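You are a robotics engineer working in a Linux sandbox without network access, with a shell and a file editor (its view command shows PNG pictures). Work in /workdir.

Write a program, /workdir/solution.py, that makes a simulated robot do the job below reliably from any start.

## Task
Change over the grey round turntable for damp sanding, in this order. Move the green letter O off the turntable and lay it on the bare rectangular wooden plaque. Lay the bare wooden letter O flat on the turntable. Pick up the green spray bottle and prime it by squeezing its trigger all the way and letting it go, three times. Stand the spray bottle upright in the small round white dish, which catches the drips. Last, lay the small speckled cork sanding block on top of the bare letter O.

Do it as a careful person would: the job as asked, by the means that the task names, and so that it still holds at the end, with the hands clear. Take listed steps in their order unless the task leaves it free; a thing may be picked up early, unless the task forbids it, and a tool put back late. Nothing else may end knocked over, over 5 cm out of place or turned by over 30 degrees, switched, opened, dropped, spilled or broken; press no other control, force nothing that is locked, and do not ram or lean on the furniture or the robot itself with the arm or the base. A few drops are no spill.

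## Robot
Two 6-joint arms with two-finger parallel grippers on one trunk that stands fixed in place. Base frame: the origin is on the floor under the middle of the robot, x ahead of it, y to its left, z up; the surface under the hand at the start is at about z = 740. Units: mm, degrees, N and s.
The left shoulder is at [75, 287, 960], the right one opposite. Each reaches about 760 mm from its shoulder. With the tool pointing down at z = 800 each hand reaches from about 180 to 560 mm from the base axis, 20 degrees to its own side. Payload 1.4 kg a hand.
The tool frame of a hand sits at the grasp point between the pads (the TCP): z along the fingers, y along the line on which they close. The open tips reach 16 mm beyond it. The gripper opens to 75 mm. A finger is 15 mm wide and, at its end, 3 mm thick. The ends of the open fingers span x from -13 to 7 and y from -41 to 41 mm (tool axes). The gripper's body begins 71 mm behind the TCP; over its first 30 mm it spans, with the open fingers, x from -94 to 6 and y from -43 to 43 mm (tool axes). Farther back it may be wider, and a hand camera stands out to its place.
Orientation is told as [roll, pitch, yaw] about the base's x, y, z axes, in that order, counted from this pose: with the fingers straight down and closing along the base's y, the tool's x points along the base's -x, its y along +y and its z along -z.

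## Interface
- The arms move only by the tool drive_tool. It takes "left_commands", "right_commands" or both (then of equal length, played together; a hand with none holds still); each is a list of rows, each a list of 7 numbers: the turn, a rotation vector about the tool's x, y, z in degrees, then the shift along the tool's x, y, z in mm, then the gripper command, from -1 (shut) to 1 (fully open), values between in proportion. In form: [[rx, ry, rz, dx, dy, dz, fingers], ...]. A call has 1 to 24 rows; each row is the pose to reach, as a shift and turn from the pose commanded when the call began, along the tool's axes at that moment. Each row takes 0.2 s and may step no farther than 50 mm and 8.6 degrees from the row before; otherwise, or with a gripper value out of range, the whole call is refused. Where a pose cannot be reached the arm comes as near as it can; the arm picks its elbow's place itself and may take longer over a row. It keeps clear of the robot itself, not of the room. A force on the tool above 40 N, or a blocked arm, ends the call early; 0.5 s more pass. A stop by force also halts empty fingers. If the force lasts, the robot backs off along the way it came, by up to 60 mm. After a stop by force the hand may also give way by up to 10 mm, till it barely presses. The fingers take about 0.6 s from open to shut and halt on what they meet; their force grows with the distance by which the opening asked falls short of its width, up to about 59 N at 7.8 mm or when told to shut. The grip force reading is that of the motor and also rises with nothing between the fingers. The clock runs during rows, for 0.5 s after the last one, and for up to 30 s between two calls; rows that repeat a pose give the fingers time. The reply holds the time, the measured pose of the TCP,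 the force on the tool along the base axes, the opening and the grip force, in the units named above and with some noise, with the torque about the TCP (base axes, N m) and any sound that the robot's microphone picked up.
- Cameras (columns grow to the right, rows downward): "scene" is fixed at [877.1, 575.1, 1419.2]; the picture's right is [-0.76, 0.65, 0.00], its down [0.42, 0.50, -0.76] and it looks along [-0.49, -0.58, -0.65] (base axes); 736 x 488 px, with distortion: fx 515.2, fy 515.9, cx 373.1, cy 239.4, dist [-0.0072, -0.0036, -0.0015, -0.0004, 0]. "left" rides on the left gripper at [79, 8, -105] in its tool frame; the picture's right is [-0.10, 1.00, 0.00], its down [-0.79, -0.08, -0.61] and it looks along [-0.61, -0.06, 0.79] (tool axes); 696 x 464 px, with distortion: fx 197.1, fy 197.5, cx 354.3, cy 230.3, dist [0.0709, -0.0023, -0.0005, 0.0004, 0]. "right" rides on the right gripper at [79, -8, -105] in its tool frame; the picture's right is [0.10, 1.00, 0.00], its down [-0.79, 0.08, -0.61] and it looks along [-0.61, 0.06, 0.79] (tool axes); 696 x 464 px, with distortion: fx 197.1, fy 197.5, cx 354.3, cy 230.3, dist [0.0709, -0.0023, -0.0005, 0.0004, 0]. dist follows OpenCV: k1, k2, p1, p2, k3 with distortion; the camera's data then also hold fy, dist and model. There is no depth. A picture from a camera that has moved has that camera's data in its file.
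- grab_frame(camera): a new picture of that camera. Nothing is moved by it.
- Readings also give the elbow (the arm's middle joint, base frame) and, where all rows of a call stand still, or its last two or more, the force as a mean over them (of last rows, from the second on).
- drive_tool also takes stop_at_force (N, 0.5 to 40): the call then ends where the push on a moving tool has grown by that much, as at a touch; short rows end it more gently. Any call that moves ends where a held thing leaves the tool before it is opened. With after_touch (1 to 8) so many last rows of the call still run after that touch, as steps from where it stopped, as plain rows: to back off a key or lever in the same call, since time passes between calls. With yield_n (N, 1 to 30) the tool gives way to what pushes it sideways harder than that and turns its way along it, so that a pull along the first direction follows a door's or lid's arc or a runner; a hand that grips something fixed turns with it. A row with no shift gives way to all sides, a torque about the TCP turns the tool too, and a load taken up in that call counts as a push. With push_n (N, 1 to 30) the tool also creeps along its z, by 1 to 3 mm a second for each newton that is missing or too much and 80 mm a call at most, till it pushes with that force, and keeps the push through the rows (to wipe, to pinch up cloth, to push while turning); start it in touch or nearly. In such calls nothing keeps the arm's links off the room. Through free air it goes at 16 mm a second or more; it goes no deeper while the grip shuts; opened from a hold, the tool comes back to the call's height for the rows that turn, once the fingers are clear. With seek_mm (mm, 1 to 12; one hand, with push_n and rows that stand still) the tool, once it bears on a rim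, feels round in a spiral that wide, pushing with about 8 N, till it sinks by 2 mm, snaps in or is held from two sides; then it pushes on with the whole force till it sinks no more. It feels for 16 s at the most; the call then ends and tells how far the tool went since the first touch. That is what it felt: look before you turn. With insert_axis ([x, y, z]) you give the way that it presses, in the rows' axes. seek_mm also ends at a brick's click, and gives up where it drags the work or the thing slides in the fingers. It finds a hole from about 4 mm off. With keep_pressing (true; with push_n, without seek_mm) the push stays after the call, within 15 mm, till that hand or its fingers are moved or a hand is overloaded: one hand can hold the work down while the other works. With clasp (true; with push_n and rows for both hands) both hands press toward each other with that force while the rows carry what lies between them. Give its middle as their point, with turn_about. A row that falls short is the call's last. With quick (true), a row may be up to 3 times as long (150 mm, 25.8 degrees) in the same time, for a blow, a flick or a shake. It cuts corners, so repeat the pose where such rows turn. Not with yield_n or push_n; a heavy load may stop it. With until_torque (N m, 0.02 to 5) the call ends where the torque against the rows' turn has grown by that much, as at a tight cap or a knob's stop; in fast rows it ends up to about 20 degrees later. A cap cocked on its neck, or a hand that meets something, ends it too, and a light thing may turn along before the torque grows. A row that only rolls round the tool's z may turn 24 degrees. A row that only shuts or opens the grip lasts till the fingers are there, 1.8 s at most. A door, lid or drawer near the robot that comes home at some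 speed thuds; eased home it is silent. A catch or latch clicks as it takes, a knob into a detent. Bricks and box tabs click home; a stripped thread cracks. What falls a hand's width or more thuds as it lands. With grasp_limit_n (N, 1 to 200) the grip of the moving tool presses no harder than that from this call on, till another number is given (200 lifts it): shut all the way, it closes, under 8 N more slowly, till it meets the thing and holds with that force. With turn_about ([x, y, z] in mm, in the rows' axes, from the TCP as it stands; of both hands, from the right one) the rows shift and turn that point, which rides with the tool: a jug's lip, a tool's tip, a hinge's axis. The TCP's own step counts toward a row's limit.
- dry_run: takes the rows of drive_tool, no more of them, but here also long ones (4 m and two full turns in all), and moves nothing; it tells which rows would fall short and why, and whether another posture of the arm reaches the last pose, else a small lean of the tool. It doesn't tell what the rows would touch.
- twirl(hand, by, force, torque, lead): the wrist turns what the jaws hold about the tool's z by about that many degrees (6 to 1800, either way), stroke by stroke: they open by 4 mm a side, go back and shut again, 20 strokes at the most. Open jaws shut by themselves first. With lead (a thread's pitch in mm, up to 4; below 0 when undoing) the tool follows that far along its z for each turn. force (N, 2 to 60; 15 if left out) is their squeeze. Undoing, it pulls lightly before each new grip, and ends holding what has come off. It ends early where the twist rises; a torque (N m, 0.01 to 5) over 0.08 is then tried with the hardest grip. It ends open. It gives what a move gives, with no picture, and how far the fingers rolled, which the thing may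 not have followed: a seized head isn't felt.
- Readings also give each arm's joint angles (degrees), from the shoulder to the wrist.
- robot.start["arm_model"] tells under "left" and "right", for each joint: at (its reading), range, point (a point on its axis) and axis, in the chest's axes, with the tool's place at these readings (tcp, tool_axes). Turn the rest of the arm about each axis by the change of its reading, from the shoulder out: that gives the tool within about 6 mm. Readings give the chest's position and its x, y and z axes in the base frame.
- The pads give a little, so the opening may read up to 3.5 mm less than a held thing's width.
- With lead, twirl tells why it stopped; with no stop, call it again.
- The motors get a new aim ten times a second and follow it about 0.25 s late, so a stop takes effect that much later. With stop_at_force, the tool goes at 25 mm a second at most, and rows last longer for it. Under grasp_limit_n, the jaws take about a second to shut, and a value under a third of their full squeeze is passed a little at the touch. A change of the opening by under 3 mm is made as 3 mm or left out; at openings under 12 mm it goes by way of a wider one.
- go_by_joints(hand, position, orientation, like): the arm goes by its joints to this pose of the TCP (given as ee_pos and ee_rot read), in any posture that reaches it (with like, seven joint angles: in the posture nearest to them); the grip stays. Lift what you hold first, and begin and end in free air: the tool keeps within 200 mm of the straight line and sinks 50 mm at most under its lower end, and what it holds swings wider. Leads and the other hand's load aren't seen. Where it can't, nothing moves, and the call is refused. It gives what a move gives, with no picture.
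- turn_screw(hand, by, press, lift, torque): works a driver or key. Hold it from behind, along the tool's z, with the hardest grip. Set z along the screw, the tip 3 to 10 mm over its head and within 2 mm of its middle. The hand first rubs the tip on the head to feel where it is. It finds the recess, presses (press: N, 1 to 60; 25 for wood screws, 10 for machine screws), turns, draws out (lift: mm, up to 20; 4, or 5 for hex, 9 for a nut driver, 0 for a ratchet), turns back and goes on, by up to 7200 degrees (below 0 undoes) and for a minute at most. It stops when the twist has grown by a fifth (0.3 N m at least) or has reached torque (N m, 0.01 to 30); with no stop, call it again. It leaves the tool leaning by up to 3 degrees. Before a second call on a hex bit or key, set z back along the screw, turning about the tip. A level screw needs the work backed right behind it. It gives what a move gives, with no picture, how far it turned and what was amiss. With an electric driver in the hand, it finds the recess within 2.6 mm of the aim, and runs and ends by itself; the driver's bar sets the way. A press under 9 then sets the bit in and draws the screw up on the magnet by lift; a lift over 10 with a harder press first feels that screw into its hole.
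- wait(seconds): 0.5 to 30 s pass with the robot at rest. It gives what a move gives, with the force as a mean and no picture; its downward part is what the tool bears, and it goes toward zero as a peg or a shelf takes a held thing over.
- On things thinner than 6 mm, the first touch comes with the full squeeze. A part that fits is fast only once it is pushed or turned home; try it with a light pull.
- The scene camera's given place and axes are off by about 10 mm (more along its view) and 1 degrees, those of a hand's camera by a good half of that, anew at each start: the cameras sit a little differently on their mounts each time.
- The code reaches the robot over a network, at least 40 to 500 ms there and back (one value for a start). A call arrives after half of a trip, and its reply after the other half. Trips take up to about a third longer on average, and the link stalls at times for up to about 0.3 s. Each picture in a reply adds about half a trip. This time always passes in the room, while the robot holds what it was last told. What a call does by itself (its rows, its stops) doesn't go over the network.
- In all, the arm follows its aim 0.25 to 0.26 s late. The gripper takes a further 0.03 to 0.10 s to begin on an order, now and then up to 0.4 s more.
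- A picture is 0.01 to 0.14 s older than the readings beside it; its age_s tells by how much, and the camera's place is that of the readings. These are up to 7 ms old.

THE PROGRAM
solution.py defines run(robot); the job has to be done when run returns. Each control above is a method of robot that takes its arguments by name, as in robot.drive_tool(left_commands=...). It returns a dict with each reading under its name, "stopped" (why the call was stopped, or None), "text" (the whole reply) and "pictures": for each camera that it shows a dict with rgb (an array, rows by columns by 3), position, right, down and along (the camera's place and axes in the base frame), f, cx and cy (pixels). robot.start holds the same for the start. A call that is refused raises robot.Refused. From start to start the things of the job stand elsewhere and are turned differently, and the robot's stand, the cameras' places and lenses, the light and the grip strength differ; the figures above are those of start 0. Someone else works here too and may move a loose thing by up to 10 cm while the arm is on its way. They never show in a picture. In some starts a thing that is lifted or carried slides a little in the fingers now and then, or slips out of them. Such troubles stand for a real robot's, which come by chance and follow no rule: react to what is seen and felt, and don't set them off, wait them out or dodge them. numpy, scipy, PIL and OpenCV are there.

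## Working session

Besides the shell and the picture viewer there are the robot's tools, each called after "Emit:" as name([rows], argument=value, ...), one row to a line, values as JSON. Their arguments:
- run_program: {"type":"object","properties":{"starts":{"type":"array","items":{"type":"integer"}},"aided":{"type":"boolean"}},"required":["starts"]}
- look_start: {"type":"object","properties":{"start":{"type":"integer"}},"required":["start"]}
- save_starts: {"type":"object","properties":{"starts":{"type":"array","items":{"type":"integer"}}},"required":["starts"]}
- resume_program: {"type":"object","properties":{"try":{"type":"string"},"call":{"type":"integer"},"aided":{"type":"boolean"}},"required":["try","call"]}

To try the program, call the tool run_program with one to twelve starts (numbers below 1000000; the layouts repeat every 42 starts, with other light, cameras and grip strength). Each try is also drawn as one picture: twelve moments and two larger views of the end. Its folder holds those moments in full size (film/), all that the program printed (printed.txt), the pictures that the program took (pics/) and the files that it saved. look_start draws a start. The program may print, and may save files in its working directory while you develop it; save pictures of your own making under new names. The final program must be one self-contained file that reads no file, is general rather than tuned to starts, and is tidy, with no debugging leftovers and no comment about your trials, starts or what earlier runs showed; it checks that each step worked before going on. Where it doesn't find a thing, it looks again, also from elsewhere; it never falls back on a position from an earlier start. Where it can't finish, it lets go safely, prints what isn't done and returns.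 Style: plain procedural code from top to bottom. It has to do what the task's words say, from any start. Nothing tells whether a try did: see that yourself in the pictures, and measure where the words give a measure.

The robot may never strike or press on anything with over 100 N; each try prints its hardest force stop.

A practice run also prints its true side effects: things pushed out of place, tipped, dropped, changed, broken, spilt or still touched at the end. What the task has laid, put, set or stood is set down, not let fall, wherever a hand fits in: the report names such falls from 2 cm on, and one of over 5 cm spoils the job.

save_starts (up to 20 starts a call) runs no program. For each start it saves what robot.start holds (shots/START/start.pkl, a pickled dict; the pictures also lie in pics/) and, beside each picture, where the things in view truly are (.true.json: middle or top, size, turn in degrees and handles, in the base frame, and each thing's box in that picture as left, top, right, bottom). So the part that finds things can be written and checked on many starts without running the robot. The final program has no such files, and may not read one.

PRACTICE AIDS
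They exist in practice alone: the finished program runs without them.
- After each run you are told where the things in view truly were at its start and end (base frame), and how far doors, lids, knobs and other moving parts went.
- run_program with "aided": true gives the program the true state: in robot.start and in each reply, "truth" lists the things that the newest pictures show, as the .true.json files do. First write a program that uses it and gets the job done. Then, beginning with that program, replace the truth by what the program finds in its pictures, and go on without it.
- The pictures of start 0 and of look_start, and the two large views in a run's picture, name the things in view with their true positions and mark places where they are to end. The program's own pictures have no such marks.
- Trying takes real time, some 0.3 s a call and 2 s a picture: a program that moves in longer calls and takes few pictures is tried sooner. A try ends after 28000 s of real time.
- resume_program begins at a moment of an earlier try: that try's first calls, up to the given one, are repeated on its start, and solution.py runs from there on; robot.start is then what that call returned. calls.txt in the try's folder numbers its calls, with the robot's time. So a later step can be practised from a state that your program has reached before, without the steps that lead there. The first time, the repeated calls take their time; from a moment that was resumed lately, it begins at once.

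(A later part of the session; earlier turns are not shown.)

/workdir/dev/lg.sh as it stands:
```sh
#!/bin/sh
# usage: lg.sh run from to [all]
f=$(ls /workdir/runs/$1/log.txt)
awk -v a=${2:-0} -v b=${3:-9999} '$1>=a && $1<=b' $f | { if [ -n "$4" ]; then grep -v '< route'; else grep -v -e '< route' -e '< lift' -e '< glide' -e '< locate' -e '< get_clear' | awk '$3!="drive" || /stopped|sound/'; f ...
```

Emit:
run_program(starts=[7,12,2], aided=true)

```text
start 7: the program ran to its end; ended at 716 s after 377 calls; force stops 0; side effects: none; picture: runs/045_start7/film.png
truly, at the start (base frame, mm): ring letter middle [575.0, -247.0, 813.0], turned 127.0 degrees; bare plaque middle [665.0, -76.0, 749.0], turned 141.0 degrees; bare oh letter middle [389.0, -372.0, 755.0], turned -51.0 degrees; banding wheel top top [601.0, -233.0, 798.0], turned -135.0 degrees; water mister middle [389.0, 81.0, 852.0], turned -132.0 degrees; small spray bottle trigger middle [409.0, 104.0, 920.0], turned to -0.0 degrees (shut 0.0, open 20.0); mixing dish middle [563.0, 130.0, 754.0], turned 158.0 degrees; sanding block middle [446.0, -114.0, 755.0], turned -124.0 degrees; stencilled tee letter middle [222.0, -436.0, 755.0], turned -135.0 degrees; banding wheel head middle [601.0, -233.0, 792.0], turned to -0.0 degrees (shut 0.0, open 360.0); banding wheel middle [601.0, -233.0, 762.0], turned -135.0 degrees; mosaic letter middle [135.0, -527.0, 755.0], turned -135.0 degrees
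truly, at the end (base frame, mm): ring letter middle [665.0, -66.0, 773.0], turned 80.0 degrees; bare plaque middle [665.0, -76.0, 749.0], turned 141.0 degrees; bare oh letter middle [601.0, -232.0, 813.0], turned -75.0 degrees; banding wheel top top [601.0, -233.0, 798.0], turned -138.0 degrees; water mister middle [574.0, 143.0, 862.0], turned -140.0 degrees; small spray bottle trigger middle [594.0, 165.0, 930.0], turned to -0.0 degrees (shut 0.0, open 20.0); mixing dish middle [571.0, 136.0, 754.0], turned 157.0 degrees; sanding block middle [607.0, -232.0, 844.0], turned -162.0 degrees; stencilled tee letter middle [222.0, -436.0, 755.0], turned -135.0 degrees; jar lid middle [319.0, -695.0, 819.0], turned 160.0 degrees; mosaic letter middle [135.0, -527.0, 755.0], turned -135.0 degrees; sage paint jar middle [319.0, -695.0, 782.0], turned 160.0 degrees; tub lid middle [81.0, -703.0, 789.0], turned 171.0 degrees; filler tub middle [81.0, -703.0, 765.0], turned 171.0 degrees; grey paintbrush middle [457.0, -603.0, 746.0], turned -57.0 degrees; crumpled glove middle [423.0, -719.0, 746.0]
truly, parts that move: small spray bottle trigger turns from 0 (shut) to 20 (open) degrees: -0 at the start, -0 to 20 on the way, -0 at the end; banding wheel head turns from 0 (shut) to 360 (open) degrees: -0 at the start, -3.3 to 0.1 on the way, -3.3 at the end
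Trouble: the bare O has to be held in another way
Trouble: the bottle does not rest well on the dish
Trouble: the block has to be held in another way
The turntable is changed over.

start 12: the program ran to its end; ended at 704 s after 402 calls; force stops 0; side effects: none; picture: runs/045_start12/film.png
truly, at the start (base frame, mm): ring letter middle [579.0, 363.0, 813.0], turned 22.0 degrees; bare plaque middle [560.0, 560.0, 749.0], turned 0.0 degrees; bare oh letter middle [399.0, 139.0, 755.0], turned 164.0 degrees; banding wheel top top [590.0, 360.0, 798.0], turned -90.0 degrees; water mister middle [266.0, 372.0, 853.0], turned -1.0 degrees; small spray bottle trigger middle [236.0, 378.0, 921.0], turned to -0.0 degrees (shut 0.0, open 20.0); mixing dish middle [379.0, 618.0, 754.0], turned 7.0 degrees; sanding block middle [396.0, 352.0, 755.0], turned -157.0 degrees; filler crumb middle [319.0, -298.0, 741.0], turned -90.0 degrees; stencilled serif letter middle [363.0, -343.0, 755.0], turned -90.0 degrees; mosaic letter middle [468.0, -177.0, 755.0], turned -90.0 degrees; daisy letter middle [488.0, -476.0, 758.0], turned -90.0 degrees; tub lid middle [554.0, -339.0, 789.0], turned -144.0 degrees; filler tub middle [554.0, -339.0, 765.0], turned -144.0 degrees; banding wheel head middle [590.0, 360.0, 792.0], turned to -0.0 degrees (shut 0.0, open 360.0); banding wheel middle [590.0, 360.0, 762.0], turned -90.0 degrees
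truly, at the end (base frame, mm): ring letter middle [562.0, 561.0, 773.0], turned 91.0 degrees; bare plaque middle [560.0, 560.0, 749.0], turned 0.0 degrees; bare oh letter middle [591.0, 360.0, 813.0], turned -92.0 degrees; water mister middle [369.0, 610.0, 861.0], turned 17.0 degrees; small spray bottle trigger middle [339.0, 600.0, 929.0], turned to -0.0 degrees (shut 0.0, open 20.0); mixing dish middle [377.0, 617.0, 754.0], turned 7.0 degrees; sanding block middle [597.0, 359.0, 844.0], turned 180.0 degrees; stencilled serif letter middle [363.0, -343.0, 755.0], turned -90.0 degrees; daisy letter middle [488.0, -476.0, 758.0], turned -90.0 degrees; flowered mug middle [561.0, -645.0, 791.0], turned -154.0 degrees; tub lid middle [554.0, -339.0, 789.0], turned -144.0 degrees; patterned dish middle [302.0, -814.0, 750.0], turned 166.0 degrees
truly, parts that move: small spray bottle trigger turns from 0 (shut) to 20 (open) degrees: -0 at the start, -0 to 20 on the way, -0 at the end; banding wheel head turns from 0 (shut) to 360 (open) degrees: -0 at the start, -0 to 2.4 on the way, 1.2 at the end
Trouble: the left hand did not arrive
Trouble: the bare O has to be held in another way
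Trouble: the bottle does not rest well on the dish
Trouble: the block has to be held in another way
The turntable is changed over.

start 2: the program ran to its end; ended at 632 s after 368 calls; force stops 0; side effects: none; picture: runs/045_start2/film.png
truly, at the start (base frame, mm): ring letter middle [584.0, -195.0, 813.0], turned 47.0 degrees; bare plaque middle [657.0, 8.0, 749.0], turned -46.0 degrees; bare oh letter middle [386.0, -273.0, 755.0], turned 77.0 degrees; banding wheel top top [601.0, -163.0, 798.0], turned -135.0 degrees; water mister middle [560.0, 185.0, 852.0], turned -135.0 degrees; small spray bottle trigger middle [581.0, 207.0, 920.0], turned to -0.0 degrees (shut 0.0, open 20.0); mixing dish middle [748.0, 258.0, 754.0], turned -132.0 degrees; sanding block middle [299.0, 29.0, 755.0], turned 20.0 degrees; jar lid middle [319.0, -624.0, 819.0], turned 160.0 degrees; stencilled tee letter middle [222.0, -365.0, 755.0], turned -135.0 degrees; mosaic letter middle [135.0, -457.0, 755.0], turned -135.0 degrees; sage paint jar middle [319.0, -624.0, 782.0], turned 160.0 degrees; tub lid middle [81.0, -632.0, 789.0], turned 171.0 degrees; grey paintbrush middle [457.0, -532.0, 746.0], turned -57.0 degrees; filler tub middle [81.0, -632.0, 765.0], turned 171.0 degrees; crumpled glove middle [423.0, -648.0, 746.0]
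truly, at the end (base frame, mm): ring letter middle [665.0, 9.0, 773.0], turned -134.0 degrees; bare plaque middle [658.0, 7.0, 749.0], turned -45.0 degrees; bare oh letter middle [601.0, -162.0, 813.0], turned 78.0 degrees; water mister middle [751.0, 258.0, 862.0], turned -179.0 degrees; small spray bottle trigger middle [778.0, 259.0, 931.0], turned to -0.0 degrees (shut 0.0, open 20.0); mixing dish middle [748.0, 257.0, 754.0], turned -133.0 degrees; sanding block middle [605.0, -160.0, 844.0], turned -11.0 degrees; jar lid middle [319.0, -624.0, 819.0], turned 160.0 degrees; sage paint jar middle [319.0, -624.0, 782.0], turned 160.0 degrees; mosaic letter middle [135.0, -457.0, 755.0], turned -135.0 degrees; tub lid middle [81.0, -632.0, 789.0], turned 171.0 degrees; stencilled tee letter middle [222.0, -365.0, 755.0], turned -135.0 degrees; filler tub middle [81.0, -632.0, 765.0], turned 171.0 degrees; black paintbrush middle [263.0, -789.0, 829.0], turned -174.0 degrees; jar lid middle [114.0, -775.0, 805.0], turned -142.0 degrees; grey paintbrush middle [457.0, -532.0, 746.0], turned -57.0 degrees
truly, parts that move: small spray bottle trigger turns from 0 (shut) to 20 (open) degrees: -0 at the start, -0 to 20 on the way, -0 at the end; banding wheel head turns from 0 (shut) to 360 (open) degrees: 0 at the start, -1.7 to 0 on the way, -0.3 at the end; glue gun trigger turns from 0 (shut) to 22 (open) degrees: -0 at the start, -0 to -0 on the way, -0 at the end
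Trouble: the bare O has to be held in another way
Trouble: the block has to be held in another way
The turntable is changed over.
```

```bash
cd /workdir; W=190 dev/lg.sh 045_start7 0 400 all | grep -A22 "BIAS bare"; W=190 dev/lg.sh 045_start12 0 400 all | grep -B14 -A3 "did not arrive" | head -40
```

```text
 82 191.0 !! BIAS bare O [-1.1 -0.9 12.1]
 82 191.0 < set_down [right, bare O, turntable] False
 82 191.0 < set_down [right, bare O] False
 84 197.9 drive r 8 [359.4 -347.3 824.4] w 36.0 f 56.4 [-0.4 0.6 -7.4] 
 84 197.9 < travel [right] [361.5 -346.6 824.3] h39 t27 miss [-1.4 -0.4 -1.5]
 85 202.0 drive r 15 [361.7 -346. 766.4] w 36.0 f 56.1 [-0.1 -0.2 0.7] 
 85 202.0 < glide [right] miss [0.8 0.9 0.3] 0.2deg
 86 203.7 drive r 3 [361.5 -345.8 765.3] w 36.0 f 56.0 [-1.6 -1. 13.2] 
 86 203.7 < glide [right] miss [-0.2 0.2 6.9] 0.4deg
 87 205.1 drive r 2 [361.6 -346.2 766.1] w 36.0 f 55.9 [0.9 -1.1 1.8] 
 88 206.7 drive r 2 [361.6 -346.2 766. ] w 56.1 f 0.0 [1.1 -0.9 1.1] 
 89 209.3 drive r 8 [361.4 -346.1 825.3] w 56.1 f 0.1 [0.3 -0.8 -3.3] 
 89 209.3 < glide [right] miss [-0.1 0.1 -0.6] 0.1deg
 91 210.8 look#29 right bar | tur bar blo | (-0,1,0)
 91 210.8 < get_clear []
 93 215.7 look#30 scene tur bar | tur gre bot bar dis pla blo | (-0,1,0)
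 93 215.7 < locate [turntable, bare O]
 93 215.7 < plan [bare O] cost 0.0 right [409.9 -402.3 766. ] h39 t27 spot False
 93 215.7 < plan [bare O] cost 0.0 right [409.9 -402.3 766. ] h39 t27 spot False
 95 224.9 drive r 8 [409.5 -401.9 827.9] w 56.1 f 0.1 [-2.8 2.3 0. ] 
 95 224.9 < travel [right] [409.9 -402.3 826. ] h39 t27 miss [0.3 0.6 0.5]
 96 226.5 drive r 2 [409.1 -401.8 828.2] w 64.2 f 0.1 [-3.2 2.4 0.1] 
 98 228.0 look#31 right bar | tur bar blo | (-0,1,0)
 0 0.0 look#0 scene tur gre bot bar dis? pla blo | tur gre bot bar pla blo | (-19,-21,0) bar(7,-4,0) blo(1,-3,0) tur(-4,3,-0) bot(-14,0,-1 t4/1)
 1 10.3 drive l 2 [245.6 311.8 876.1] w 20.1 f 0.1 [-0.5 0.2 0.3] 
 2 11.2 drive l 9 [245.6 311.8 876.1] w 20.1 f 0.0 [0.6 0.1 -0.8] 
 2 11.2 < lift [left]
 4 13.2 drive l 24 [245.2 311.9 875.8] w 20.1 f 0.1 [-0.8 0.5 -1.3] 
 5 14.1 drive l 2 [245.2 311.9 875.9] w 20.1 f 0.1 [-1.3 -0.3 -1. ] 
 7 16.1 drive l 24 [245.3 311.9 876. ] w 20.1 f 0.1 [-0.8 -0.2 -0.3] 
 8 17.2 drive l 2 [250.1 320.9 885.9] w 20.1 f 0.0 [-0.3 0.2 -4.4] 
 10 19.2 drive l 24 [251.3 319.1 886.4] w 20.1 f 0.1 [-2. 1.3 -1.8] 
 10 19.2 !! travel RuntimeError(the left hand did not arrive)
 10 19.2 !! calibrate RuntimeError(the left hand did not arrive)
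 11 20.1 drive l 19 [240.5 323.6 888.7] w 20.1 f 0.2 [1.1 -2.6 2.2] 
 11 20.1 < lift [left]
 12 21.0 drive r 9 [246.2 -311. 877.6] w 75.0 f 0.0 [-0.4 -0.5 -0.5] 
```

```bash
cd /workdir; for r in 043_start2028 $(ls runs | grep -E "start(1020|432|12)$" | tail -4); do echo $r; W=150 dev/lg.sh $r 0 14 all 2>/dev/null | head -16; done; W=190 dev/lg.sh 045_start12 11 40 all | head -30
```

```text
043_start2028
 0 0.0 look#0 scene tur gre bot bar dis pla blo | tur gre bot bar dis pla blo | 15.1s
 1 16.6 drive l 2 [245.6 311.8 876.2] w 19.8 f 0.0 [-0.2 -0.1 -1.2] 
 2 17.5 drive l 9 [245.6 311.8 876.2] w 19.8 f 0.1 [0. -0.2 -0.5] 
 2 17.5 < lift [left]
 4 19.4 drive l 24 [245.1 311.4 874.9] w 19.8 f 0.1 [-1.2 0.8 -0.7] 
 5 20.2 drive l 1 [250.9 314.6 877.2] w 19.8 f 0.1 [-1.1 -2.6 0.5] 
 7 26.8 drive l 24 [490.7 337.7 1127. ] w 19.8 f 0.1 [-1.1 0.2 0.2] 
 8 27.7 drive l 1 [507.5 339.5 1143.9] w 19.8 f 0.1 [-0.5 0.8 0.7] 
 8 27.7 < travel [left] [508.3 339.2 1145. ] h5 t72 miss [-0.8 0.3 -1.1]
 9 29.1 drive l 2 [507.6 339.6 1143.8] w 74.9 f 0.2 [-1.9 0.1 -1.3] 
 11 30.2 < calibrate [left] [-3.6 -4.1 1.8 -0. -0.2 0. ] [2.7 2.8]
 12 31.9 drive r 2 [246. -310.8 877.2] w 19.8 f 0.1 [0.2 -0.2 0.1] 
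 13 32.7 drive r 9 [246. -310.8 877.2] w 19.8 f 0.1 [-0.1 -0.5 -0.5] 
 13 32.7 < lift [right]
018_start12
 0 0.0 look#0 scene tur gre bot bar dis? pla blo | tur gre bot bar pla blo | (-17,-19,0) bar(6,-5,0) blo(3,-3,0) tur(-5,2,-0) bot(-14,0,-1 t4/1) 13.5s
 1 15.0 drive l 2 [245.6 311.8 876.1] w 20.1 f 0.1 [-0.5 0.2 0.3] 
 2 15.9 drive l 9 [245.6 311.8 876.1] w 20.1 f 0.0 [-0.5 -0.3 -0.7] 
 2 15.9 < lift [left]
 4 18.1 drive l 24 [245.4 311.7 875.6] w 20.1 f 0.2 [-0.7 0.3 0. ] 
 5 19.0 drive l 1 [256.2 314.8 874.8] w 20.1 f 0.0 [-0.3 -3. -0.3] 
 7 25.7 drive l 24 [492.2 323.2 1129.8] w 20.1 f 0.0 [-3.8 -1.8 -4.2] 
 8 26.6 drive l 1 [508.2 339.9 1145.4] w 20.1 f 0.1 [-3.8 -1. -3.7] 
 8 26.6 < travel [left] [508.3 339.2 1145. ] h5 t72 miss [-0.1 0.7 0.4]
 9 28.5 drive l 2 [508.1 339.9 1145.5] w 74.7 f 0.1 [-0.4 -1.2 -0.3] 
 10 28.5 < calibrate [left] [2.5 11. -2.2 -0.5 0.1 0.1] [3.4 4.5]
 11 30.5 drive r 2 [246.1 -310.9 877.5] w 19.8 f 0.0 [0.6 -0.8 -0.4] 
 12 31.4 drive r 9 [246.1 -310.9 877.5] w 19.8 f 0.1 [-0.1 -0.4 0.1] 
 12 31.4 < lift [right]
 14 38.2 drive r 24 [500.1 -341.2 1138.6] w 19.8 f 0.0 [-3.4 0.1 -2.7] 
033_start432
 0 0.0 look#0 scene tur gre bot? bar dis pla blo | tur gre bar dis pla blo | (3,15,0) bar(-4,-0,0) dis(1,3,-0) tur(-4,2,-0) 10.4s
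 1 12.3 drive l 2 [245.4 311.9 876.2] w 20.2 f 0.1 [0.8 0.3 -0.2] 
 2 13.2 drive l 9 [245.4 311.9 876.2] w 20.2 f 0.1 [0.4 0.3 0.3] 
 2 13.2 < lift [left]
 4 19.8 drive l 24 [491.2 350.6 1118.3] w 20.2 f 0.1 [-3.3 -0.1 -4.3] 
 5 20.6 drive l 1 [507. 340.4 1144.1] w 20.2 f 0.1 [-5.7 1.5 -5.3] 
 5 20.6 < travel [left] [508.3 339.2 1145. ] h5 t72 miss [-1.3 1.2 -0.9]
 6 22.5 drive l 2 [506.9 340.8 1144.2] w 75.0 f 0.1 [-1.1 0.7 0.2] 
 8 23.6 < calibrate [left] [-0.3 -1.8 5. -0.1 -0.1 0.1] [3. 3.5]
 9 25.4 drive r 2 [246. -310.8 877.5] w 20.2 f 0.0 [-0.1 -1. -0.4] 
 10 26.3 drive r 9 [246. -310.8 877.6] w 20.2 f 0.0 [-0.6 0.6 0.2] 
 10 26.3 < lift [right]
 12 32.9 drive r 24 [481.5 -348.4 1124.5] w 20.2 f 0.1 [-4.3 -0.8 -4.5] 
 13 33.7 drive r 1 [507.4 -340.1 1144.6] w 20.2 f 0.1 [-6.4 -0.2 -4.6] 
 13 33.7 < travel [right] [508.3 -339.2 1145. ] h-5 t72 miss [-0.9 -0.9 -0.4]
 14 35.2 drive r 2 [508.4 -339.7 1144.5] w 75.0 f 0.1 [-2.4 0.1 -1.7] 
036_start1020
 0 0.0 look#0 scene tur gre? bot bar dis pla blo | tur bot bar dis pla blo | 10.3s
 1 12.0 drive l 2 [245.7 311.9 876.2] w 20.0 f 0.0 [0.4 0.2 -0.5] 
 2 13.2 drive l 9 [245.7 311.9 876.2] w 20.0 f 0.0 [0.5 0. 0.5] 
 2 13.2 < lift [left]
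 4 20.6 drive l 24 [496.6 340.5 1134.8] w 20.0 f 0.1 [1.9 1.3 1. ] 
 5 21.8 drive l 1 [506.7 341.1 1142.3] w 20.0 f 0.0 [-3. 1.8 -3.4] 
 5 21.8 < travel [left] [508.3 339.2 1145. ] h5 t72 miss [-1.6 1.9 -2.7]
 6 24.0 drive l 2 [506.7 341.3 1142.6] w 75.1 f 0.0 [0.6 -0.6 0.1] 
 8 25.5 < calibrate [left] [5.6 5.9 11.5 -0.2 0.2 -0.5] [3.3 3.3]
 9 28.1 drive r 2 [246.1 -311. 877.5] w 20.0 f 0.1 [-0.1 0.2 -0.5] 
 10 29.3 drive r 9 [246.1 -311. 877.5] w 20.0 f 0.0 [-0.2 -0.6 0.1] 
 10 29.3 < lift [right]
 12 36.6 drive r 24 [501. -338. 1134.8] w 20.0 f 0.1 [-4.1 -0.2 -3.4] 
 13 37.9 drive r 1 [508.2 -338.8 1144.3] w 20.0 f 0.0 [0.2 0.2 1.1] 
 13 37.9 < travel [right] [508.3 -339.2 1145. ] h-5 t72 miss [-0.1 0.4 -0.7]
 14 39.7 drive r 2 [508.7 -339.1 1145.1] w 75.1 f 0.2 [-2.1 0.5 -2.4] 
045_start12
 0 0.0 look#0 scene tur gre bot bar dis? pla blo | tur gre bot bar pla blo | (-19,-21,0) bar(7,-4,0) blo(1,-3,0) tur(-4,3,-0) bot(-14,0,-1 t4/1)
 1 10.3 drive l 2 [245.6 311.8 876.1] w 20.1 f 0.1 [-0.5 0.2 0.3] 
 2 11.2 drive l 9 [245.6 311.8 876.1] w 20.1 f 0.0 [0.6 0.1 -0.8] 
 2 11.2 < lift [left]
 4 13.2 drive l 24 [245.2 311.9 875.8] w 20.1 f 0.1 [-0.8 0.5 -1.3] 
 5 14.1 drive l 2 [245.2 311.9 875.9] w 20.1 f 0.1 [-1.3 -0.3 -1. ] 
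 7 16.1 drive l 24 [245.3 311.9 876. ] w 20.1 f 0.1 [-0.8 -0.2 -0.3] 
 8 17.2 drive l 2 [250.1 320.9 885.9] w 20.1 f 0.0 [-0.3 0.2 -4.4] 
 10 19.2 drive l 24 [251.3 319.1 886.4] w 20.1 f 0.1 [-2. 1.3 -1.8] 
 10 19.2 !! travel RuntimeError(the left hand did not arrive)
 10 19.2 !! calibrate RuntimeError(the left hand did not arrive)
 11 20.1 drive l 19 [240.5 323.6 888.7] w 20.1 f 0.2 [1.1 -2.6 2.2] 
 11 20.1 < lift [left]
 12 21.0 drive r 9 [246.2 -311. 877.6] w 75.0 f 0.0 [-0.4 -0.5 -0.5] 
 12 21.0 < lift [right]
 12 21.0 < get_clear []
 11 20.1 drive l 19 [240.5 323.6 888.7] w 20.1 f 0.2 [1.1 -2.6 2.2] 
 11 20.1 < lift [left]
 12 21.0 drive r 9 [246.2 -311. 877.6] w 75.0 f 0.0 [-0.4 -0.5 -0.5] 
 12 21.0 < lift [right]
 12 21.0 < get_clear []
 12 21.0 look#1 scene tur gre bot bar dis? pla blo | tur gre bot bar pla blo | (-21,-22,0) bar(7,-5,0) blo(1,-3,0) tur(-3,3,-0) bot(-14,-0,-1 t4/1)
 13 24.5 drive l 11 [224.8 332.4 877.2] w 20.1 f 0.0 [-1.5 -3. 1. ] 
 13 24.5 < lift [left]
 15 26.6 drive l 24 [238.6 325.4 889.2] w 20.1 f 0.0 [-3.3 2.1 -1.9] 
 16 27.6 drive l 2 [262.9 335.9 885.4] w 20.1 f 0.0 [-0.6 -2.2 2.7] 
 18 34.3 drive l 24 [507.2 337.3 1143.2] w 20.1 f 0.0 [-0.2 -0.7 2.4] 
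 18 34.3 < travel [left] [508.3 339.2 1145. ] h5 t72 miss [-1.1 -1.9 -1.8]
 19 35.8 drive l 2 [507.3 337.4 1143.3] w 74.4 f 0.1 [0.3 0. 0.9] 
 21 36.9 < calibrate [left] [2.4 10.8 -1.3 -0.4 0.1 0. ] [3.1 3.5]
 22 38.8 drive r 2 [246.1 -310.9 877.5] w 19.8 f 0.0 [-0.2 0. -0.1] 
 23 39.7 drive r 10 [245.1 -309. 876.8] w 19.8 f 0.2 [2.5 -2.9 0.2] 
 23 39.7 < lift [right]
 25 41.7 drive r 24 [244.1 -309.2 874.4] w 19.8 f 0.0 [-1.7 -0.2 -2.4] 
 26 42.7 drive r 1 [260.8 -316.9 893.9] w 19.8 f 0.1 [-2.9 4.4 -3.4] 
 28 49.1 drive r 24 [508. -337.8 1142.5] w 19.8 f 0.2 [3.2 0.5 2.8] 
 28 49.1 < travel [right] [508.3 -339.2 1145. ] h-5 t72 miss [-0.3 1.4 -2.5]
 29 50.6 drive r 2 [508. -337.5 1141. ] w 75.0 f 0.0 [3.8 0.3 1.1] 
 31 51.8 < calibrate [right] [-4.5 4.9 3.9 -0. -0.2 0.3] [3.8 5.8]
 31 51.8 look#2 left tur gre bot? bar dis? pla blo | tur gre bar pla blo | JUMP [tur, gre, bot, bar, pla, blo] (-7,-1,0) bot(-11,9,0)
 31 51.8 look#3 right tur bot? dis? pla blo | tur bar pla blo | (-5,1,0) pla(-2,-2,-0) bot(-11,8,0)
 33 64.3 drive l 14 [295.3 308.7 1020.7] w 74.4 f 0.1 [3.1 2. 2.6] 
 33 64.3 < travel [left] [292.1 314.8 1023.6] h1 t32 miss [-2. -1.3 -0.6]
 35 65.5 look#4 left tur bot? dis pla blo | tur gre bar dis pla blo | (-4,1,0) bot(-12,9,0)
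 37 75.6 drive r 24 [427.6 19.2 1036.1] w 75.0 f 0.0 [-1. -3. -2.4] 
 38 76.7 drive r 2 [419.5 72.2 1014.6] w 75.0 f 0.1 [-6.5 -6.8 -4. ] 
```

View /workdir/runs/045_start12/film.png

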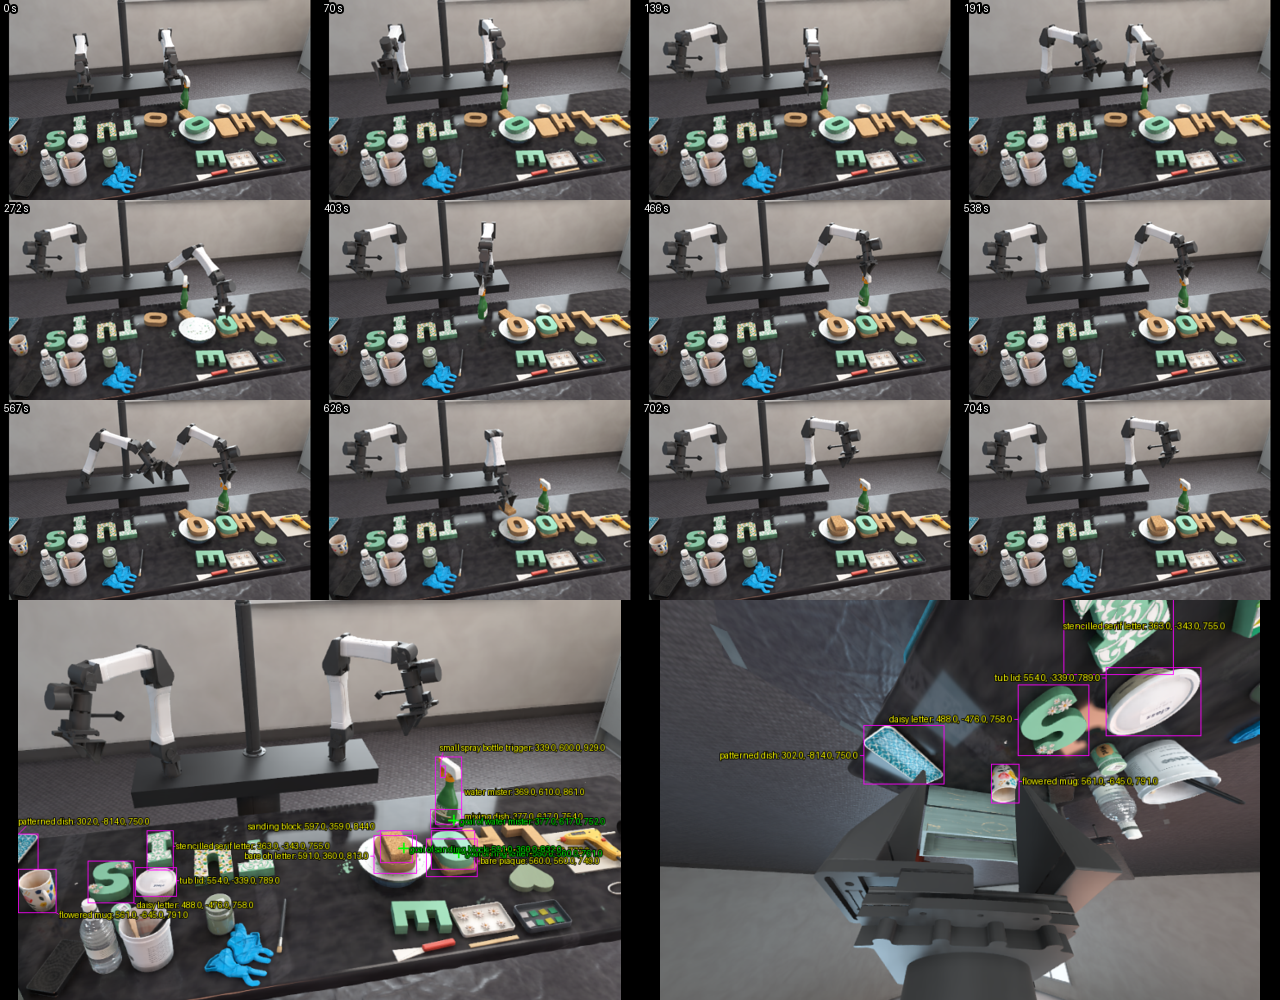

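```bash
cd /workdir; cat dev/wrap.py; cat dev/mk.sh; wc -l src/*.py
```

```text
# ================= development wrapper
import sys, pickle, time, copy, traceback
_N={'green O':'ring letter','bare O':'bare oh letter','plaque':'bare plaque','block':'sanding block','dish':'mixing dish','turntable':'banding wheel top','bottle':'water mister'}
_LOG=[]; _SNAP=[]; _T={'truth':None,'time':0,'calls':0,'pic':None}
np.set_printoptions(precision=1,suppress=True,linewidth=220)
def _log(*a): _LOG.append('%3d %5.1f '%(_T['calls'],_T['time'])+' '.join(str(x) for x in a))
_SLIPS=[]
def _slip(robot,f,k,kw):
    w=_T.get('world')
    if not _SLIPS or not w or k!='drive_tool': return
    h='left' if 'left_commands' in kw else 'right'; n=held(w,h); rows=kw[h+'_commands']
    fr=sys._getframe(); names=[]
    while fr: names.append(fr.f_code.co_name); fr=fr.f_back
    if 'rng' not in _T:
        _T['rng']=np.random.default_rng(int(abs(sum(robot.start['left_ee_pos']))*10)); _T['when']={x:_T['rng'].choice(['lift','travel']) for x in _SLIPS}
    if n in _SLIPS and _T['when'][n] in names and len(rows)>5:
        _SLIPS.remove(n); m=int(_T['rng'].integers(len(rows)//3,len(rows)))
        f(**{h+'_commands':rows[:m]}); f(**{h+'_commands':[[0]*6+[min(1,w['width'][h]/37.5-1+0.25)]]*2}); r=f(**{h+'_commands':[[0]*6+[-1]]*2}); _T['calls']+=2
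        _log('!! FORCED DROP',n,_T['when'][n],m,len(rows))
        return {**r,'stopped':'the held thing left the tool'}
class _Robot:
    def __init__(s,r): s.r=r; s.start=r.start; s.Refused=r.Refused; _T['truth']=r.start.get('truth')
    def __getattr__(s,k):
        f=getattr(s.r,k)
        def g(**kw):
            _T['calls']+=1
            r=_slip(s.r,f,k,kw) or f(**kw); _T['time']=r.get('time_s',_T['time'])
            if k=='grab_frame': _T['truth']=r.get('truth'); _T['pic']=r['pictures'][kw['camera']]
            elif k=='drive_tool' or r['stopped']:
                h='left' if 'left_commands' in kw or kw.get('hand')=='left' else 'right'
                snd=r['text'][r['text'].find('sound'):][:80].replace('\n',' ') if 'sound' in r['text'] else ''
                _log('     ',k[:5],h[0],len(kw.get(h+'_commands',[])),np.array(r[h+'_ee_pos']),'w',r[h+'_width'],'f',r[h+'_finger_force'],np.array(r[h+'_contact_force']),(r['stopped'] or '')[:70],snd)
            return r
        return g
def _errs(world):
    if not _T['truth']: return ''
    out=''
    things=_T['truth']['things'] if isinstance(_T['truth'],dict) else _T['truth']
    d={t['name']:t for t in things}; E={}
    for k,n in _N.items():
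        if n in d and k in world['belief']['place']:
            t=d[n]; c=np.array(t.get('centre',t.get('top')))
            m={'bottle':[-8.7,0,112.5],'turntable':[0,0,58],'dish':[0,0,14],'plaque':[0,0,9]}.get(k,[0,0,15.3])
            T=thing_pose(world,k); E[k]=(apply(T,np.array([m],float))[0]-c,t,T)
    if not E: return ''
    common=np.median([e[0] for e in E.values()],0); out='(%.0f,%.0f,%.0f)'%tuple(common)
    for k,(e,t,T) in E.items():
        e=e-common
        if norm(e)>3 or world['belief']['holder'][k] or t.get('tilt',0)>2: out+=' %s(%.0f,%.0f,%.0f%s)'%(k[:3],*e,' t%s/%.0f'%(t.get('tilt'),np.degrees(np.arccos(min(1,T[2,2])))) if world['belief']['holder'][k] or t.get('tilt') else '')
    if 'small spray bottle trigger' in d and d['small spray bottle trigger']['now']>0.5: out+=' trig %s'%d['small spray bottle trigger']['now']
    if 'banding wheel head' in d and abs(d['banding wheel head']['now']-_T.get('wheel',0))>1.5: _T['wheel']=d['banding wheel head']['now']; out+=' WHEEL %s'%_T['wheel']
    return out
_prepare=prepare
def prepare(world,camera,picture):
    v=_prepare(world,camera,picture); v['raw']={**picture,'rgb':cv2.imencode('.jpg',picture['rgb'],[1,98,cv2.IMWRITE_JPEG_SAMPLING_FACTOR,cv2.IMWRITE_JPEG_SAMPLING_FACTOR_444])[1]}; v['truth']=_T['truth']; return v
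_study=study
def study(world,view,wanted=(),jury=()):
    anywhere=bool(jury)
    snap=copy.deepcopy({k:v for k,v in world.items() if k not in('robot','views','clutter gap','outside','off table','dice')})
    snap['angles'],snap['width']=view['angles'],view['width']
    t=time.process_time(); seen=_study(world,view,wanted,jury)
    _SNAP.append({'world':snap,'camera':view['camera'],'wanted':list(wanted),'anywhere':anywhere,'truth':view['truth'],'pic':view['raw'],'after':world['belief'],'call':_T['calls']})
    new=[n[:3] for n in THINGS if n in snap['belief']['place'] and np.max(apart(snap['belief']['place'][n],world['belief']['place'][n])[0])>12]
    _log('look#%d'%(len(_SNAP)-1),view['camera'],' '.join(n[:3]+('?' if n not in seen else '') for n in wanted),'|',' '.join(n[:3] for n in seen),'|','JUMP %s'%new if new else '',_errs(world),'%.1fs'%(time.process_time()-t))
    return seen
def _trace(name,show=lambda a,r:''):
    f=globals()[name]
    def g(*a,**k):
        t=time.process_time()
        try: r=f(*a,**k)
        except Exception as e: _log('!!',name,repr(e)[:150]); raise
        _log('<',name,[x for x in a[1:] if isinstance(x,str)],show(a,r),'%.1fs'%(time.process_time()-t)); return r
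    globals()[name]=g
def _d(T):
    z=T[:3,2]; return '%s h%.0f t%.0f'%(T[:3,3],np.degrees(np.arctan2(z[1],z[0])),np.degrees(np.arccos(np.clip(-z[2],-1,1))))
_trace('plan',lambda a,r:'cost %.1f %s %s spot %s'%(r[0],r[1],r[2] is not None and _d(thing_pose(a[0],a[1])@r[2]),r[3] is not None and r[3][:3,3]))
_trace('home_in',lambda a,r:'miss %s %.1fdeg'%(tool_pose(a[0],a[1])[:3,3]-a[2]()[:3,3]-a[3],apart(a[2](),tool_pose(a[0],a[1]))[1]))
_trace('glide',lambda a,r:'miss %s %.1fdeg'%(tool_pose(a[0],a[1])[:3,3]-a[2][:3,3],apart(a[2],tool_pose(a[0],a[1]))[1]))
_trace('travel',lambda a,r:_d(a[2])+' miss %s'%(tool_pose(a[0],a[1])[:3,3]-a[2][:3,3]))
_trace('route',lambda a,r:'n %d gap %.0f'%(len(r),path_cost(a[0],a[1],forward(a[1],r)[0])[1].min()))
_trace('calibrate',lambda a,r:'%s %s'%(a[0]['belief']['error'][SLOT[a[1]]][9:],np.array([q for q,_ in fit(a[0]['belief'],r,FINGERS,False)[1].values()])*10))
for _n in ('pick','set_down','lift','locate','squeeze_trigger','get_clear'): _trace(_n,lambda a,r:r if r is not None else '')
_JOINTS=[]
_follow=follow
def follow(world,hand,corners):
    q0=world['angles'][hand]; _follow(world,hand,corners); n=held(world,hand)
    _JOINTS.append((_T['calls'],hand,q0,world['angles'][hand],backward(hand,world['aim'][hand])[0],n,world['belief']['place'].get(n),sys._getframe(1).f_code.co_name))
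_trace('watch_bottle')
_trace('best_push',lambda a,r:'gain %.0f %s %s seat %s -> %s'%(r[0],r[1],_d(thing_pose(a[0],a[1])@r[3]),(inv(thing_pose(a[0],a[2]))@thing_pose(a[0],a[1]))[:2,3],(inv(thing_pose(a[0],a[2]))@thing_pose(a[0],a[1])@r[4])[:2,3]))
_trace('push_on',lambda a,r:'seat %s'%(inv(thing_pose(a[0],a[2]))@thing_pose(a[0],a[1]))[:2,3])
_first_world=first_world
def first_world(robot):
    _T['world']=_first_world(robot); return _T['world']
_run=run
def run(robot):
    try: _run(_Robot(robot))
    except Exception: print(traceback.format_exc()[-1500:])
    open('log.txt','w').write('\n'.join(_LOG)+'\n')
    w=_T['world']; pickle.dump({'snaps':_SNAP,'joints':_JOINTS,'maps':{k:w[k] for k in('clutter gap','outside','off table')}},open('snaps.pkl','wb'))
_BIAS={'block':17,'bare O':14}; _FROZEN={}
_pick2=pick
def pick(world,hand,name,grasp):
    _FROZEN.clear(); _pick2(world,hand,name,grasp)
    if name in _BIAS:
        T=thing_pose(world,name); tool=tool_pose(world,hand); z=unit(tool[:3,2]*[1,1,0]); ax=np.cross(z,UP)
        p=T[:3,3]-50*z; B=pose(p)@twist(np.r_[0,0,0,_BIAS.pop(name)*ax])@pose(-p)@T
        _FROZEN[name]=inv(tool)@B; _log('!! BIAS',name,B[:3,3]-T[:3,3]); world['belief']=with_thing(world['belief'],name,_FROZEN[name],GRIPPED,hand)
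_study2=study
def study(world,view,wanted=(),jury=()):
    seen=_study2(world,view,wanted,jury)
    for n,P in _FROZEN.items():
        if world['belief']['holder'][n]: world['belief']=with_thing(world['belief'],n,P,GRIPPED,world['belief']['holder'][n])
    return seen
#!/bin/sh
cd /workdir; if [ "$1" = final ]; then cat src/[a-f]_*.py > solution.py; else cat src/[a-f]_*.py dev/wrap.py > solution.py; fi; python -c "import solution" && wc -l solution.py
  273 src/a_geometry.py
  128 src/b_belief.py
  423 src/c_vision.py
  316 src/d_plan.py
  400 src/e_motion.py
  357 src/f_job.py
 1897 total
```

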